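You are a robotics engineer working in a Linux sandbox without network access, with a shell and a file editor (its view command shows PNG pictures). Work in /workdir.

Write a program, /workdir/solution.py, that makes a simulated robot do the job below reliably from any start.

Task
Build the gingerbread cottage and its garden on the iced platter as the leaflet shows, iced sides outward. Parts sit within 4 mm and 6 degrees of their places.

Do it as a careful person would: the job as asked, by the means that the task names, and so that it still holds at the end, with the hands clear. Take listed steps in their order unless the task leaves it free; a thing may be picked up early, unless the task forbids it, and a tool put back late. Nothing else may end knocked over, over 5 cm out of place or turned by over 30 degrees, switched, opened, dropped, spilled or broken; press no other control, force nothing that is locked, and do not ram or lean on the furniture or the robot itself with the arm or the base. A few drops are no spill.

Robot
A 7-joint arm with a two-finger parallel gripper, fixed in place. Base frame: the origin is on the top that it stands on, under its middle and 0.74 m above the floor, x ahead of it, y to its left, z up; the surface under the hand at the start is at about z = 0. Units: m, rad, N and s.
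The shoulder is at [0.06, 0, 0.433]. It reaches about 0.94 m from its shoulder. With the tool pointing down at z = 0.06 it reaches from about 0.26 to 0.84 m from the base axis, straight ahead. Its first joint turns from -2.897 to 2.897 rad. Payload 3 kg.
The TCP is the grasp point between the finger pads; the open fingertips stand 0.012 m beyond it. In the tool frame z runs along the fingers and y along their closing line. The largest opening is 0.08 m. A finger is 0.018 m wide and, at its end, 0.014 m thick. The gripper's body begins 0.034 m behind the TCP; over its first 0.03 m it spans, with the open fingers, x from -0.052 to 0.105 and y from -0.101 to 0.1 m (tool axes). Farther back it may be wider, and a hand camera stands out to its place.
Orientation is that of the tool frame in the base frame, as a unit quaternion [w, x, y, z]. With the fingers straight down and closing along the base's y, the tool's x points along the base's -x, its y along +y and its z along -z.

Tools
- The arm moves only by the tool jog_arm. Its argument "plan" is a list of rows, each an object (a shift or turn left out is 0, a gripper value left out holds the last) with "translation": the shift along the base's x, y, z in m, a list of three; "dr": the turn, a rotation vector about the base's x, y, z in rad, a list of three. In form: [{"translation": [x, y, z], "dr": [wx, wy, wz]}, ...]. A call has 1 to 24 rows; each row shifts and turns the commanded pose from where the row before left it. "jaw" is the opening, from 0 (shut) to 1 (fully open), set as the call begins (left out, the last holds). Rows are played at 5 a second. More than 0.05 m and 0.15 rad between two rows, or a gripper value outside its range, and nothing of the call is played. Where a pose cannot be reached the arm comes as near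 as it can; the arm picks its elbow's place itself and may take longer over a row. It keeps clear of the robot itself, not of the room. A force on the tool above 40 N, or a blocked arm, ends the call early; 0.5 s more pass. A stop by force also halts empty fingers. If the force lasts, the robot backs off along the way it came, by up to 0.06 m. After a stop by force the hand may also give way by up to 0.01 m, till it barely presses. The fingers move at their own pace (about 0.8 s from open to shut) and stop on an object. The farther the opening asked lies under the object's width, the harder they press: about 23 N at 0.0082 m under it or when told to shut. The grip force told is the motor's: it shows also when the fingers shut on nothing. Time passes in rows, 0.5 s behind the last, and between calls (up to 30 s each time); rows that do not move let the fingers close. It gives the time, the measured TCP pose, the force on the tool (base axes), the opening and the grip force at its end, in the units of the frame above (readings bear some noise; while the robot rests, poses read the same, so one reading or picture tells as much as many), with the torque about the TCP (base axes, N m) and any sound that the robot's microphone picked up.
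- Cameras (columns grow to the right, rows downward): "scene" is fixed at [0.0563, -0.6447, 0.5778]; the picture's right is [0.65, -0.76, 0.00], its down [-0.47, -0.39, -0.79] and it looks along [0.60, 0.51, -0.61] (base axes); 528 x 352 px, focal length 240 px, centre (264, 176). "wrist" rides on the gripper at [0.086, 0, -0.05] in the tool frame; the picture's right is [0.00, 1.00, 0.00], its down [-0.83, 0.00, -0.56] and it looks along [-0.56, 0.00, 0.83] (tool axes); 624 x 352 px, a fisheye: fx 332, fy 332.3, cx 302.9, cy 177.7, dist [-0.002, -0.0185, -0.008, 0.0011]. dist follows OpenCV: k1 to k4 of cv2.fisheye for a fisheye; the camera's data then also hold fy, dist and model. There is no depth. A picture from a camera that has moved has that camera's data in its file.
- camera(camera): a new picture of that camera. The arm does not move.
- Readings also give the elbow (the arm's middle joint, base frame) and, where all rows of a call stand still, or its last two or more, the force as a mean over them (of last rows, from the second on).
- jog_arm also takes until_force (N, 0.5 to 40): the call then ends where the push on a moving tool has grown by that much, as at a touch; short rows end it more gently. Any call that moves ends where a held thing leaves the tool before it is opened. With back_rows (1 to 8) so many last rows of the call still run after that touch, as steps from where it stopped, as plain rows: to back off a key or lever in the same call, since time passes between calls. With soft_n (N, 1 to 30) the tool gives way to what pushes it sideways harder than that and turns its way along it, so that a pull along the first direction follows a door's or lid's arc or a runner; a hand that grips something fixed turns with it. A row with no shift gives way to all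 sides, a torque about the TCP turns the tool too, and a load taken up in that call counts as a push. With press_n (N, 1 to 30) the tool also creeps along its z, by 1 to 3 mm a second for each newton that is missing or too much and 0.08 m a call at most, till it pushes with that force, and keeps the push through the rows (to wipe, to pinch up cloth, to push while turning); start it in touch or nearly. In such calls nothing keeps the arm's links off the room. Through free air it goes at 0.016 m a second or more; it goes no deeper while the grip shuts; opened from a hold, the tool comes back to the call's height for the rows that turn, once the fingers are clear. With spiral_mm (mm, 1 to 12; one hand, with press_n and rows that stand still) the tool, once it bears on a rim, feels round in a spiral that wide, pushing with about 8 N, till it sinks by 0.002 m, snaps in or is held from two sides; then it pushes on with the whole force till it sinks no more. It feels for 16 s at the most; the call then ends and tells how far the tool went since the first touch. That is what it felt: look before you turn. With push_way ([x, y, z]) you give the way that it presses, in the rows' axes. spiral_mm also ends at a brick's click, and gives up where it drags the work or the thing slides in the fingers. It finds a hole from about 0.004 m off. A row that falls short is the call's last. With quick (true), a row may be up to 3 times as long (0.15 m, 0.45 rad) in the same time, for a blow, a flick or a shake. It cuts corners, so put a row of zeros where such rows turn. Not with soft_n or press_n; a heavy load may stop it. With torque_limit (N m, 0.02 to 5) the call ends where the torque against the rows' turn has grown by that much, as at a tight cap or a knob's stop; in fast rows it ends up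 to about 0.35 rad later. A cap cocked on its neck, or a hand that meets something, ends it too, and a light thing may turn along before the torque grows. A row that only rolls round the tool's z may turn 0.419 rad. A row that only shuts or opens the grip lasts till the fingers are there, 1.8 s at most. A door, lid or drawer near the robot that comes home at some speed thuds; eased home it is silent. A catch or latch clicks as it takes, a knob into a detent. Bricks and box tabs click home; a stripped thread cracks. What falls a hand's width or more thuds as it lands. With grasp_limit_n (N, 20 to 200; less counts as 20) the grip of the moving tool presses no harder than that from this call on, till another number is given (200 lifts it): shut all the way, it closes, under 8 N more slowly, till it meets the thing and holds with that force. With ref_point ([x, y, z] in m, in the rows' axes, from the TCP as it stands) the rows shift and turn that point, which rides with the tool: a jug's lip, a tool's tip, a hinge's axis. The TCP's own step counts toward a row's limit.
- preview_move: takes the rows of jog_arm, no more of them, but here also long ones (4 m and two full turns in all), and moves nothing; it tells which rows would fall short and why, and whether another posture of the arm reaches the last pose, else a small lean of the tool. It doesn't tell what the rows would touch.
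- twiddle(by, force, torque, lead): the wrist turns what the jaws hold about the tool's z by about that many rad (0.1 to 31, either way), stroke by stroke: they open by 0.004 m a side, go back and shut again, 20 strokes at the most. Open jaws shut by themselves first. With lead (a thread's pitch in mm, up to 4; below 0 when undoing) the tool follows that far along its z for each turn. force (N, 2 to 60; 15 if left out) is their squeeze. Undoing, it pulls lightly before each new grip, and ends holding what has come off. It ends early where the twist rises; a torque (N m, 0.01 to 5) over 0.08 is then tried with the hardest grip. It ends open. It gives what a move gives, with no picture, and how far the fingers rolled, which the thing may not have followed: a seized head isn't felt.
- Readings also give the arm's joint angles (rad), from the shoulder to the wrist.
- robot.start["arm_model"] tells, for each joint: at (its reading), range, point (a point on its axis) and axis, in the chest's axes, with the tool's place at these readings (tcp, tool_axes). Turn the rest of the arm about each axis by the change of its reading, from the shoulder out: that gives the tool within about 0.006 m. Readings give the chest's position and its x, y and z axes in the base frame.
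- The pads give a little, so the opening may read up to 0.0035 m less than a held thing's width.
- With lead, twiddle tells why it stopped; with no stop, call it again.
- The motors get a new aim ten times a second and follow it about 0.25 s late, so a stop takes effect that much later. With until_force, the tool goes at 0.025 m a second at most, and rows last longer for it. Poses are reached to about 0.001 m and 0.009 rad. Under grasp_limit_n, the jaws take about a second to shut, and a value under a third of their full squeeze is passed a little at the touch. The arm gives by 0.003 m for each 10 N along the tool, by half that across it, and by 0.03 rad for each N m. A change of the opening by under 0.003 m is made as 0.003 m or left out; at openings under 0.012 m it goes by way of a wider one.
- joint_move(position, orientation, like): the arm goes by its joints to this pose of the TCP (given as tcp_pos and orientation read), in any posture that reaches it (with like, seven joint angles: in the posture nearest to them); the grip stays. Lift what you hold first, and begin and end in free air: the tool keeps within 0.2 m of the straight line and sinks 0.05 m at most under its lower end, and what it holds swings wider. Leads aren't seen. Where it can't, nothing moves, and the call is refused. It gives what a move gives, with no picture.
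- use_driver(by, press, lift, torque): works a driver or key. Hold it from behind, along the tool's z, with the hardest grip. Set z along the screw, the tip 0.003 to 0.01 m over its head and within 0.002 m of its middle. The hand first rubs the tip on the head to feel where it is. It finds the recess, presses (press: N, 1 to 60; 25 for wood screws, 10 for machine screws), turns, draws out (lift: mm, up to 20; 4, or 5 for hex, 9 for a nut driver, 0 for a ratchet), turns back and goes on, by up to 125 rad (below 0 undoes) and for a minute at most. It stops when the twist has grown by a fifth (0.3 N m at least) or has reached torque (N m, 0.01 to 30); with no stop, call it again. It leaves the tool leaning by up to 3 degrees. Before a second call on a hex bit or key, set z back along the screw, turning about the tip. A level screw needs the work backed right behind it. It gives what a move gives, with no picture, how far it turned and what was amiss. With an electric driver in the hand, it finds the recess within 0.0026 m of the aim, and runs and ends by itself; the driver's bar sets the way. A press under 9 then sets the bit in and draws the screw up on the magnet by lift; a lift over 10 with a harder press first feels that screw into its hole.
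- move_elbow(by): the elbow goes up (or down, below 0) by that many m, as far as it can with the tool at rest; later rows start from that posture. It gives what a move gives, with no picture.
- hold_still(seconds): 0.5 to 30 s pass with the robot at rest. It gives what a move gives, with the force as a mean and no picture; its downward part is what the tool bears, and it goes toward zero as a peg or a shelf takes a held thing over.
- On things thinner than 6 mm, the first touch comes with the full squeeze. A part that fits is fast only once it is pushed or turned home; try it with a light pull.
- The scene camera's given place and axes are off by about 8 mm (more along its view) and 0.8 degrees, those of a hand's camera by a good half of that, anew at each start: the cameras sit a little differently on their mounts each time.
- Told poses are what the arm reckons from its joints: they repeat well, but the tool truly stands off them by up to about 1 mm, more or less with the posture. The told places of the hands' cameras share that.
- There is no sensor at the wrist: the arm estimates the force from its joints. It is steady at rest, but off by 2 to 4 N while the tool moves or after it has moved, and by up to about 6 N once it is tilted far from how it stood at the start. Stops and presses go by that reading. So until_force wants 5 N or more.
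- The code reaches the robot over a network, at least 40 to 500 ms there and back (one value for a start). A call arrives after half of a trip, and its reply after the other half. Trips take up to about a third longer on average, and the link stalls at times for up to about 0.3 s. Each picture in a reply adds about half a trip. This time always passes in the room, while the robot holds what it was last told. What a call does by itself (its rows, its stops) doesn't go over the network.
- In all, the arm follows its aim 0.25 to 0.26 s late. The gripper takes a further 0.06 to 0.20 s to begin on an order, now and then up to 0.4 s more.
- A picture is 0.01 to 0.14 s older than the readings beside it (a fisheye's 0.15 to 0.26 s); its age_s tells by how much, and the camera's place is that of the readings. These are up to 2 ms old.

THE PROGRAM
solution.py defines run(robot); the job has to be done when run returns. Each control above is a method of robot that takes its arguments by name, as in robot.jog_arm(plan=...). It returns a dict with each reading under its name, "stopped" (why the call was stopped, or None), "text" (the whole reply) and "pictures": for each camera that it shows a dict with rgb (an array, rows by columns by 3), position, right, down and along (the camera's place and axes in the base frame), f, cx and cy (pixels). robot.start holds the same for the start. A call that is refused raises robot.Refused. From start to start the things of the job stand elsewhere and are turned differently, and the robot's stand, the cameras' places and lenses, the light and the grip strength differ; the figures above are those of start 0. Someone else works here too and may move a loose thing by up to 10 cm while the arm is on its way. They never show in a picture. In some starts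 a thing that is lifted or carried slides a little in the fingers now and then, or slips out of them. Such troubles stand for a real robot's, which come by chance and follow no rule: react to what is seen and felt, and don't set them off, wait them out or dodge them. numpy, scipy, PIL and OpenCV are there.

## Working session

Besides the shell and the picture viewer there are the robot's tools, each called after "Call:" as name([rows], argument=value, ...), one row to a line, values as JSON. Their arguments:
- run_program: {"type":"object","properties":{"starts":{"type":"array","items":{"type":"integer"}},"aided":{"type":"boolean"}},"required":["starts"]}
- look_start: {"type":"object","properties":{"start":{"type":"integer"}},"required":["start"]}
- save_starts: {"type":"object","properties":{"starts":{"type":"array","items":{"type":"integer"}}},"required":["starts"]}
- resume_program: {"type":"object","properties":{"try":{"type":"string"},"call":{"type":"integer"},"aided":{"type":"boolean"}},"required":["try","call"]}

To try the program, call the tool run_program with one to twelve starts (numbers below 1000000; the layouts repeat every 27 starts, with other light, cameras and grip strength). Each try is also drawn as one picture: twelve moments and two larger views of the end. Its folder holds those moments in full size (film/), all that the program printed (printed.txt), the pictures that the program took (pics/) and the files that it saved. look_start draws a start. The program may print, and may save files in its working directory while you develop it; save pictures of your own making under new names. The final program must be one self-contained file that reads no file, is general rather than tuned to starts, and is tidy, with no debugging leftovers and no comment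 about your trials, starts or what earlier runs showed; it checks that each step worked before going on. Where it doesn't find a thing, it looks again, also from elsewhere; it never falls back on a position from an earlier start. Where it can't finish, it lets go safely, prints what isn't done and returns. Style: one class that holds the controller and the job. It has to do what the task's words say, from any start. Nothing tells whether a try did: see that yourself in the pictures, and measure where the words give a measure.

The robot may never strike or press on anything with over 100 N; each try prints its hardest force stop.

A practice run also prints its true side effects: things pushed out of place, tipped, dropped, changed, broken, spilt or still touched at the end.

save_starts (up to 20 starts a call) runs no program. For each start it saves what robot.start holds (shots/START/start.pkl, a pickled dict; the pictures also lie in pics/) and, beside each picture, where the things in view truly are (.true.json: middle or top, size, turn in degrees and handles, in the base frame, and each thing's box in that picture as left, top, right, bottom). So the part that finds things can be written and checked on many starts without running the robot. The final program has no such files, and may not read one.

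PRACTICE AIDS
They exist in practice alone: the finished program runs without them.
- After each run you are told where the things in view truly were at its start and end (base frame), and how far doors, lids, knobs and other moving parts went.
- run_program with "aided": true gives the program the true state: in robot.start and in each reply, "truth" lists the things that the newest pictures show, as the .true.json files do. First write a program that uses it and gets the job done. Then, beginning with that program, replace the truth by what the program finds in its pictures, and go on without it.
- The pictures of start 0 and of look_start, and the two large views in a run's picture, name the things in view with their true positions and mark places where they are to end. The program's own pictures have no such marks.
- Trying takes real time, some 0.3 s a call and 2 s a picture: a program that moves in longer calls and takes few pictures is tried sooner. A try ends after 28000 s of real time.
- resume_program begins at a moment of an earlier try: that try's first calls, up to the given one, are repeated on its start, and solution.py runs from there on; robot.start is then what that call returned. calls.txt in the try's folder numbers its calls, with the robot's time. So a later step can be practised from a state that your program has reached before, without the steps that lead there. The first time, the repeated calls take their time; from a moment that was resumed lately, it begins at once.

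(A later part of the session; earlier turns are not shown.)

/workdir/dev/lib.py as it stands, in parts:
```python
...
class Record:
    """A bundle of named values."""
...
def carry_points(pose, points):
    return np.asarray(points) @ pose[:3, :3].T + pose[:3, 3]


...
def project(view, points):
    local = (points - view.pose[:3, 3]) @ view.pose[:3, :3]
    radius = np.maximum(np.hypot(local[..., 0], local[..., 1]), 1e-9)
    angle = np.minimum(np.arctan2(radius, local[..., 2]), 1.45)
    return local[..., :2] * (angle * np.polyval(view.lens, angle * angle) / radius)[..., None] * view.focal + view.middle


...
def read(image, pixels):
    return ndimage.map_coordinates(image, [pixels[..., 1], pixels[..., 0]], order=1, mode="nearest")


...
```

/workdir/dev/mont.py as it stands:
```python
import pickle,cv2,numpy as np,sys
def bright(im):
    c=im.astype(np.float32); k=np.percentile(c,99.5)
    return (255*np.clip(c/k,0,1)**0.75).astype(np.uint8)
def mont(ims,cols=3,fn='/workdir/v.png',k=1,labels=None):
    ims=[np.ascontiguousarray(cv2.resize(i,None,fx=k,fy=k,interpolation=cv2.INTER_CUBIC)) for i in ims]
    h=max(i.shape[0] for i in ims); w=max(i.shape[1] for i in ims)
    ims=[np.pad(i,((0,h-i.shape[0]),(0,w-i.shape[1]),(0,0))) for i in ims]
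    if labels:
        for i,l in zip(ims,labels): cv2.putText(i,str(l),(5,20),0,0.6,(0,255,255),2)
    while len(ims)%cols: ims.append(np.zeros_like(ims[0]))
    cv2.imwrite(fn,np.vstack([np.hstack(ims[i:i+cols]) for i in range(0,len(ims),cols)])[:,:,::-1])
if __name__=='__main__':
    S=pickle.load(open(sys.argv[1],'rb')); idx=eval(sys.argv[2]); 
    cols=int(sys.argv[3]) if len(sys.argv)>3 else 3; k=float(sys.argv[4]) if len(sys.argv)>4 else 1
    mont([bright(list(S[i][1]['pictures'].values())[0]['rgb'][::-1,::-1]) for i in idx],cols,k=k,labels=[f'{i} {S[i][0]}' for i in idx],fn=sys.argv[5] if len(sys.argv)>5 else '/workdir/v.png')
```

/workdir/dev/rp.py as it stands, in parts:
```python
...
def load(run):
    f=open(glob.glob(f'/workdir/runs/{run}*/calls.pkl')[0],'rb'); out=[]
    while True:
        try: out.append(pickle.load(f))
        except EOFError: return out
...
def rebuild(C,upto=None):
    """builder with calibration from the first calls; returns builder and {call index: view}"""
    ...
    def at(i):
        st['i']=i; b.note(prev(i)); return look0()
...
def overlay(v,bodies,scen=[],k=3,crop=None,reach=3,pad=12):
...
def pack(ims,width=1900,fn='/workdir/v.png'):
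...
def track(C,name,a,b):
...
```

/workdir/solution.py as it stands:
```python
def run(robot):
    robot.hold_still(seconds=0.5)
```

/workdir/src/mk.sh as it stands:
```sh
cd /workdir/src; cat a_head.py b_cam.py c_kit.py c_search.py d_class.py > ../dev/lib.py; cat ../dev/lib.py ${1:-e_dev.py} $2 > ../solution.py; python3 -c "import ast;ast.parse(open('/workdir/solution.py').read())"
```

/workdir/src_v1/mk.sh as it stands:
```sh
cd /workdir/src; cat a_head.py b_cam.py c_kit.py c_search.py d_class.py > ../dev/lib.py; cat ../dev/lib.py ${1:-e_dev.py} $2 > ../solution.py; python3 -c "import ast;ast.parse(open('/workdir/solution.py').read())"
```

Call:
resume_program(try="runs/015_start23", call=152)

```text
start 23: the program ran to its end; ended at 248 s after 1 calls; force stops 0; side effects: gc flower0 broken; picture: runs/017_start23/film.png
truly, at the start (base frame, m): gingerbread door gable middle [0.465, -0.05, 0.071], turned 90.0 degrees; gingerbread heart gable middle [0.385, -0.05, 0.071], turned 90.0 degrees; gingerbread wall middle [0.47, 0.485, 0.045], turned 90.0 degrees; gingerbread wall middle [0.55, 0.485, 0.045], turned 90.0 degrees; gingerbread roof middle [0.55, -0.05, 0.053], turned 90.0 degrees; gingerbread roof middle [0.63, -0.05, 0.053], turned 90.0 degrees; striped candy stick middle [0.635, 0.235, 0.027], turned 179.0 degrees; forked gingerbread tree middle [0.385, 0.445, 0.056], turned 90.0 degrees; arched gingerbread tree middle [0.385, 0.55, 0.056], turned 90.0 degrees; gingerbread fence middle [0.63, 0.445, 0.031], turned 90.0 degrees; gingerbread fence middle [0.63, 0.55, 0.031], turned 90.0 degrees; yellow flower lollipop middle [0.47, 0.595, 0.046], turned 90.0 degrees; pink flower lollipop middle [0.55, 0.595, 0.046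], turned 90.0 degrees; iced platter middle [0.47, 0.235, 0.025], turned 90.0 degrees; green pastry board middle [0.51, 0.235, 0.014], turned 90.0 degrees; gingerbread cottage leaflet middle [0.222, 0.255, 0.133], turned 93.0 degrees
truly, at the end (base frame, m): gingerbread door gable middle [0.465, -0.05, 0.071], turned 90.0 degrees; gingerbread heart gable middle [0.385, -0.05, 0.071], turned 90.0 degrees; gingerbread wall middle [0.47, 0.485, 0.045], turned 90.0 degrees; gingerbread wall middle [0.55, 0.485, 0.045], turned 90.0 degrees; gingerbread roof middle [0.55, -0.05, 0.053], turned 90.0 degrees; gingerbread roof middle [0.63, -0.05, 0.053], turned 90.0 degrees; striped candy stick middle [0.635, 0.235, 0.027], turned 179.0 degrees; forked gingerbread tree middle [0.385, 0.445, 0.056], turned 90.0 degrees; arched gingerbread tree middle [0.385, 0.55, 0.056], turned 90.0 degrees; gingerbread fence middle [0.63, 0.445, 0.031], turned 90.0 degrees; gingerbread fence middle [0.63, 0.55, 0.031], turned 90.0 degrees; yellow flower lollipop middle [0.53, 0.316, 0.058], turned 89.0 degrees; pink flower lollipop middle [0.55, 0.595, 0.046], turned 90.0 degrees; green pastry board middle [0.51, 0.235, 0.014], turned 90.0 degrees; iced platter middle [0.47, 0.235, 0.025], turned 90.0 degrees; gingerbread cottage leaflet middle [0.222, 0.255, 0.133], turned 93.0 degrees
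```

Call:
resume_program(try="runs/015_start23", call=280)

```text
start 23: the program ran to its end; ended at 479 s after 1 calls; force stops 0; side effects: gc flower0 broken; gc flower1 broken; picture: runs/018_start23/film.png
truly, at the start (base frame, m): gingerbread door gable middle [0.465, -0.05, 0.071], turned 90.0 degrees; gingerbread heart gable middle [0.385, -0.05, 0.071], turned 90.0 degrees; gingerbread wall middle [0.47, 0.485, 0.045], turned 90.0 degrees; gingerbread wall middle [0.55, 0.485, 0.045], turned 90.0 degrees; gingerbread roof middle [0.55, -0.05, 0.053], turned 90.0 degrees; gingerbread roof middle [0.63, -0.05, 0.053], turned 90.0 degrees; striped candy stick middle [0.635, 0.235, 0.027], turned 179.0 degrees; forked gingerbread tree middle [0.385, 0.445, 0.056], turned 90.0 degrees; arched gingerbread tree middle [0.385, 0.55, 0.056], turned 90.0 degrees; gingerbread fence middle [0.63, 0.445, 0.031], turned 90.0 degrees; gingerbread fence middle [0.63, 0.55, 0.031], turned 90.0 degrees; yellow flower lollipop middle [0.47, 0.595, 0.046], turned 90.0 degrees; pink flower lollipop middle [0.55, 0.595, 0.046], turned 90.0 degrees; iced platter middle [0.47, 0.235, 0.025], turned 90.0 degrees; green pastry board middle [0.51, 0.235, 0.014], turned 90.0 degrees; gingerbread cottage leaflet middle [0.222, 0.255, 0.133], turned 93.0 degrees
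truly, at the end (base frame, m): gingerbread door gable middle [0.465, -0.05, 0.071], turned 90.0 degrees; gingerbread heart gable middle [0.385, -0.05, 0.071], turned 90.0 degrees; gingerbread wall middle [0.47, 0.485, 0.045], turned 90.0 degrees; gingerbread wall middle [0.55, 0.485, 0.045], turned 90.0 degrees; gingerbread roof middle [0.55, -0.05, 0.053], turned 90.0 degrees; gingerbread roof middle [0.63, -0.05, 0.053], turned 90.0 degrees; striped candy stick middle [0.635, 0.235, 0.027], turned 179.0 degrees; forked gingerbread tree middle [0.385, 0.445, 0.056], turned 90.0 degrees; arched gingerbread tree middle [0.385, 0.55, 0.056], turned 90.0 degrees; gingerbread fence middle [0.63, 0.445, 0.031], turned 90.0 degrees; gingerbread fence middle [0.63, 0.55, 0.031], turned 90.0 degrees; yellow flower lollipop middle [0.503, 0.3, 0.026], turned -172.0 degrees; pink flower lollipop middle [0.508, 0.349, 0.058], turned 90.0 degrees; iced platter middle [0.47, 0.236, 0.025], turned 90.0 degrees; green pastry board middle [0.51, 0.235, 0.014], turned 90.0 degrees; gingerbread cottage leaflet middle [0.222, 0.255, 0.133], turned 93.0 degrees
```

Call:
resume_program(try="runs/015_start23", call=112)

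```text
start 23: the program ran to its end; ended at 180 s after 1 calls; force stops 0; side effects: gc flower0 broken; picture: runs/019_start23/film.png
truly, at the start (base frame, m): gingerbread door gable middle [0.465, -0.05, 0.071], turned 90.0 degrees; gingerbread heart gable middle [0.385, -0.05, 0.071], turned 90.0 degrees; gingerbread wall middle [0.47, 0.485, 0.045], turned 90.0 degrees; gingerbread wall middle [0.55, 0.485, 0.045], turned 90.0 degrees; gingerbread roof middle [0.55, -0.05, 0.053], turned 90.0 degrees; gingerbread roof middle [0.63, -0.05, 0.053], turned 90.0 degrees; striped candy stick middle [0.635, 0.235, 0.027], turned 179.0 degrees; forked gingerbread tree middle [0.385, 0.445, 0.056], turned 90.0 degrees; arched gingerbread tree middle [0.385, 0.55, 0.056], turned 90.0 degrees; gingerbread fence middle [0.63, 0.445, 0.031], turned 90.0 degrees; gingerbread fence middle [0.63, 0.55, 0.031], turned 90.0 degrees; yellow flower lollipop middle [0.47, 0.595, 0.046], turned 90.0 degrees; pink flower lollipop middle [0.55, 0.595, 0.046], turned 90.0 degrees; iced platter middle [0.47, 0.235, 0.025], turned 90.0 degrees; green pastry board middle [0.51, 0.235, 0.014], turned 90.0 degrees; gingerbread cottage leaflet middle [0.222, 0.255, 0.133], turned 93.0 degrees
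truly, at the end (base frame, m): gingerbread door gable middle [0.465, -0.05, 0.071], turned 90.0 degrees; gingerbread heart gable middle [0.385, -0.05, 0.071], turned 90.0 degrees; gingerbread wall middle [0.47, 0.485, 0.045], turned 90.0 degrees; gingerbread wall middle [0.55, 0.485, 0.045], turned 90.0 degrees; gingerbread roof middle [0.55, -0.05, 0.053], turned 90.0 degrees; gingerbread roof middle [0.63, -0.05, 0.053], turned 90.0 degrees; striped candy stick middle [0.635, 0.235, 0.027], turned 179.0 degrees; forked gingerbread tree middle [0.385, 0.445, 0.056], turned 90.0 degrees; arched gingerbread tree middle [0.385, 0.55, 0.056], turned 90.0 degrees; gingerbread fence middle [0.63, 0.445, 0.031], turned 90.0 degrees; yellow flower lollipop middle [0.526, 0.307, 0.058], turned 90.0 degrees; green pastry board middle [0.51, 0.235, 0.014], turned 90.0 degrees; iced platter middle [0.47, 0.236, 0.025], turned 90.0 degrees; gingerbread cottage leaflet middle [0.222, 0.255, 0.133], turned 93.0 degrees
```

Call:
resume_program(try="runs/015_start23", call=250)

```text
start 23: the program ran to its end; ended at 420 s after 1 calls; force stops 0; side effects: gc flower0 broken; picture: runs/020_start23/film.png
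truly, at the start (base frame, m): gingerbread door gable middle [0.465, -0.05, 0.071], turned 90.0 degrees; gingerbread heart gable middle [0.385, -0.05, 0.071], turned 90.0 degrees; gingerbread wall middle [0.47, 0.485, 0.045], turned 90.0 degrees; gingerbread wall middle [0.55, 0.485, 0.045], turned 90.0 degrees; gingerbread roof middle [0.55, -0.05, 0.053], turned 90.0 degrees; gingerbread roof middle [0.63, -0.05, 0.053], turned 90.0 degrees; striped candy stick middle [0.635, 0.235, 0.027], turned 179.0 degrees; forked gingerbread tree middle [0.385, 0.445, 0.056], turned 90.0 degrees; arched gingerbread tree middle [0.385, 0.55, 0.056], turned 90.0 degrees; gingerbread fence middle [0.63, 0.445, 0.031], turned 90.0 degrees; gingerbread fence middle [0.63, 0.55, 0.031], turned 90.0 degrees; yellow flower lollipop middle [0.47, 0.595, 0.046], turned 90.0 degrees; pink flower lollipop middle [0.55, 0.595, 0.046], turned 90.0 degrees; iced platter middle [0.47, 0.235, 0.025], turned 90.0 degrees; green pastry board middle [0.51, 0.235, 0.014], turned 90.0 degrees; gingerbread cottage leaflet middle [0.222, 0.255, 0.133], turned 93.0 degrees
truly, at the end (base frame, m): gingerbread door gable middle [0.465, -0.05, 0.071], turned 90.0 degrees; gingerbread heart gable middle [0.385, -0.05, 0.071], turned 90.0 degrees; gingerbread wall middle [0.47, 0.485, 0.045], turned 90.0 degrees; gingerbread wall middle [0.55, 0.485, 0.045], turned 90.0 degrees; gingerbread roof middle [0.55, -0.05, 0.053], turned 90.0 degrees; gingerbread roof middle [0.63, -0.05, 0.053], turned 90.0 degrees; striped candy stick middle [0.635, 0.235, 0.027], turned 179.0 degrees; forked gingerbread tree middle [0.385, 0.445, 0.056], turned 90.0 degrees; arched gingerbread tree middle [0.385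, 0.55, 0.056], turned 90.0 degrees; gingerbread fence middle [0.63, 0.445, 0.031], turned 90.0 degrees; gingerbread fence middle [0.63, 0.55, 0.031], turned 90.0 degrees; yellow flower lollipop middle [0.503, 0.3, 0.026], turned -172.0 degrees; pink flower lollipop middle [0.506, 0.354, 0.058], turned 89.0 degrees; green pastry board middle [0.51, 0.235, 0.014], turned 90.0 degrees; iced platter middle [0.47, 0.236, 0.025], turned 90.0 degrees; gingerbread cottage leaflet middle [0.222, 0.255, 0.133], turned 93.0 degrees
```

```bash
cd /workdir; sh src/mk.sh; cd dev; python3 - <<'EOF'
exec(open('rp.py').read())
C=load('015_start23'); track(C,'pink',219,232); track(C,'pink',251,268);  track(C,'yellow',100,112)
print([ (i,C[i][2]['wrist_torque']) for i in range(219,266) if C[i][0]=='jog_arm'])
EOF
```

```text
219 365.8 [549.1 594.6 230.3] op 25.0 in tool [  0.4   0.4 184.3] 90.0 0 F [-0.5, 0.6, 0.4] 
220 367.6 [549.4 595.  104.8] op 25.0 in tool [ 0.2  0.6 58.8] 90.0 0 F [-0.7, -0.3, 1.0] 
221 369.8 [549.5 594.9  70.2] op 25.0 in tool [ 0.1  0.5 24.2] 90.0 0 F [-0.6, -1.3, 2.1] 
222 372.4 [549.6 595.   70.3] op 5.0 in tool [ 0.1  0.4 23.3] 90.0 0 F [-0.4, 1.2, 2.7] 
223 374.2 [549.3 595.   92.2] op 5.0 in tool [ 0.1 -0.3 23.2] 90.0 0 F [-0.6, 1.0, 0.6] 
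224 379.5 [510.4 352.1 106.8] op 5.0 in tool [-0.  -0.4 23.8] 90.0 0 F [0.6, 1.3, -0.5] 
226 380.9 [508.8 353.2  98.8] op 5.0 in tool [ 0.8  0.2 23.8] 90.0 0 F [-0.2, 1.4, 2.1] 
227 383.3 [508.6 353.7  84.3] op 5.0 in tool [ 0.3  0.4 23.3] 90.0 0 F [-0.4, 0.0, 1.8] 
228 384.5 [508.6 353.6  83. ] op 5.0 in tool [ 0.4  0.4 24. ] 90.0 0 F [-0.1, 0.7, 1.0] 
230 386.1 [508.6 353.6  82.9] op 15.0 in tool [ 0.4 -0.6 24.9] 90.0 0 F [0.0, 0.8, 1.1] 
251 420.5 [563.  348.6 136.5] op 25.0 in tool [  0.1 -54.   78.7] 90.0 0 F [-1.0, 1.3, 1.1] 
252 422.3 [507.9 353.3 116.3] op 25.0 in tool [ 0.5  1.3 58.3] 90.0 0 F [0.4, 0.5, 0.9] 
253 424.7 [508.4 353.4  80.7] op 25.0 in tool [ 0.7  0.5 22.7] 90.0 0 F [0.9, 0.5, 1.1] 
254 426.9 [508.4 353.4  80.6] op 4.0 in tool [ 0.7  0.5 21.6] 85.0 0 F [1.1, 0.4, 1.4] 
255 428.5 [508.8 353.4 101.3] op 4.0 in tool [ 1.6 -0.  21.3] 85.0 0 F [0.2, 0.6, 0.8] 
256 430.0 [508.  354.1 106.3] op 4.0 in tool [ 0.9 -0.1 21.3] 90.0 0 F [-0.7, 0.5, 1.9] 
258 431.4 [508.8 353.9  98.3] op 4.0 in tool [ 1.   0.3 21.3] 90.0 1 F [-0.7, 0.8, 1.4] 
259 433.6 [508.7 353.9  84.5] op 4.0 in tool [ 1.   0.3 21.5] 90.0 0 F [0.5, 0.5, 1.9] 
260 435.8 [508.9 353.9  79.2] op 4.0 in tool [ 1.2  0.2 21.2] 90.0 0 F [0.3, 1.3, 4.7] 
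261 437.2 [508.9 353.7  81.3] op 4.0 in tool [ 1.4  0.1 21.3] 90.0 0 F [-1.3, 2.0, 1.3] 
263 438.7 [508.9 353.7  81.2] op 25.0 in tool [ 0.4 -4.9 23.2] 90.0 9 F [-1.4, 2.2, 1.0] 
265 440.4 [508.9 353.7  81.2] op 15.0 in tool [ 2.4  3.1 23.2] 90.0 5 F [-1.4, 2.2, 1.1] 
266 442.2 [508.9 354.5 115.8] op 15.0 in tool [ 0.8  3.2 57.8] 90.0 5 F [-0.2, 0.8, -0.3] 
267 445.2 [508.4 354.3 430.9] op 15.0 in tool [  2.3   4.1 372.9] 90.0 5 F [-1.1, 0.2, 0.1] 
100 160.6 [525.7 300.1 116.8] op 24.8 in tool [-0.1  1.3 59.1] 90.0 12 F [-0.1, -0.2, 1.5] 
101 163.0 [527.7 303.3  81.3] op 24.8 in tool [-0.3  1.1 23.4] 90.0 12 F [-0.7, 0.9, 2.4] 
102 165.2 [527.6 303.4  81.2] op 4.3 in tool [ 0.7  0.3 23.4] 98.0 11 F [-0.7, 0.8, 2.5] 
103 166.8 [527.5 304.5 100.7] op 4.3 in tool [ 0.6  0.4 22.9] 98.0 11 F [-0.8, 0.7, 0.6] 
104 168.2 [528.5 310.8 105.8] op 4.3 in tool [ 0.2  0.4 23.8] 90.0 6 F [0.0, 0.1, 0.9] 
106 169.6 [528.8 310.8  98.2] op 4.3 in tool [ 0.2  0.3 23.2] 90.0 6 F [-0.3, 1.2, 1.2] 
107 171.1 [530.  311.1  94.9] op 4.3 in tool [-0.1  0.1 22.9] 90.0 6 F [0.8, 0.5, 2.4] S
108 175.5 [528.2 311.3  81.4] op 4.3 in tool [-1.2 -0.4 23.4] 90.0 3 F [1.2, -2.1, 12.1] 
110 177.5 [528.1 311.4  81.4] op 25.3 in tool [-4.3 -2.3 23.4] 90.0 11 F [0.4, -1.2, 2.2] 
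[(220, [0.01, 0.05, 0.04]), (221, [0.19, 0.02, 0.07]), (222, [-0.19, 0.01, -0.07]), (223, [0.0, 0.08, -0.1]), (224, [-0.11, 0.13, 0.02]), (226, [-0.04, 0.02, 0.02]), (227, [-0.05, 0.15, -0.01]), (228, [-0.01, 0.08, 0.03]), (230, [-0.01, 0.09, 0.03]), (232, [-0.1, 0.04, -0.2]), (233, [0.04, 0.08, -0.12]), (235, [-0.1, 0.02, 0.02]), (237, [-0.24, 0.02, -0.19]), (239, [0.19, 0.04, 0.1]), (241, [0.22, 0.0, 0.06]), (243, [0.35, 0.05, 0.17]), (245, [0.29, -0.07, 0.21]), (247, [0.0, 0.04, 0.03]), (249, [-0.1, -0.17, 0.04]), (251, [-0.15, -0.16, 0.03]), (252, [-0.03, 0.14, -0.07]), (253, [-0.01, 0.28, 0.01]), (254, [-0.01, 0.3, 0.01]), (255, [-0.02, 0.09, -0.06]), (256, [-0.06, 0.02, -0.15]), (258, [-0.07, -0.08, 0.1]), (259, [0.03, 0.09, 0.13]), (260, [-0.11, 0.11, -0.05]), (261, [-0.19, -0.01, -0.14]), (263, [-0.2, -0.02, -0.13]), (265, [-0.2, -0.02, -0.14])]
```

```bash
cd /workdir/dev; cat > t23.py <<'EOF'
exec(open('rp.py').read())
ims=[]
for run,ns in (('015_start0',(0,6)),('015_start23',(0,3)),('015_start14',(9,12)),('015_start10',(0,11))):
    C=load(run); b=rebuild(C); O=pickle.load(open(f'/workdir/runs/{run}/out.pkl','rb'))
    for n in ns:
        o=O[n]
        for i in (o['i0'],o['i1']):
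            v=b.at(i); part=Record(shape=KINDS[o['name']].shape,pose=b.told@o['in_hand'])
            fit([v],[(b.platter,FIXED)],b.furniture[1:]+[part],(6,4,3,2)); part.pose=v.pose@v.to_tool@o['in_hand']
            c=project(v,carry_points(part.pose,[0,0,0])).astype(int)
            ims.append(overlay(v,[part,b.platter],b.furniture[1:],k=4,crop=(c[0]-29,max(0,c[1]-55),c[0]+29,max(0,c[1]-55)+200)))
pack(ims,1900)
EOF
python3 t23.py
```

```text
(no output)
```

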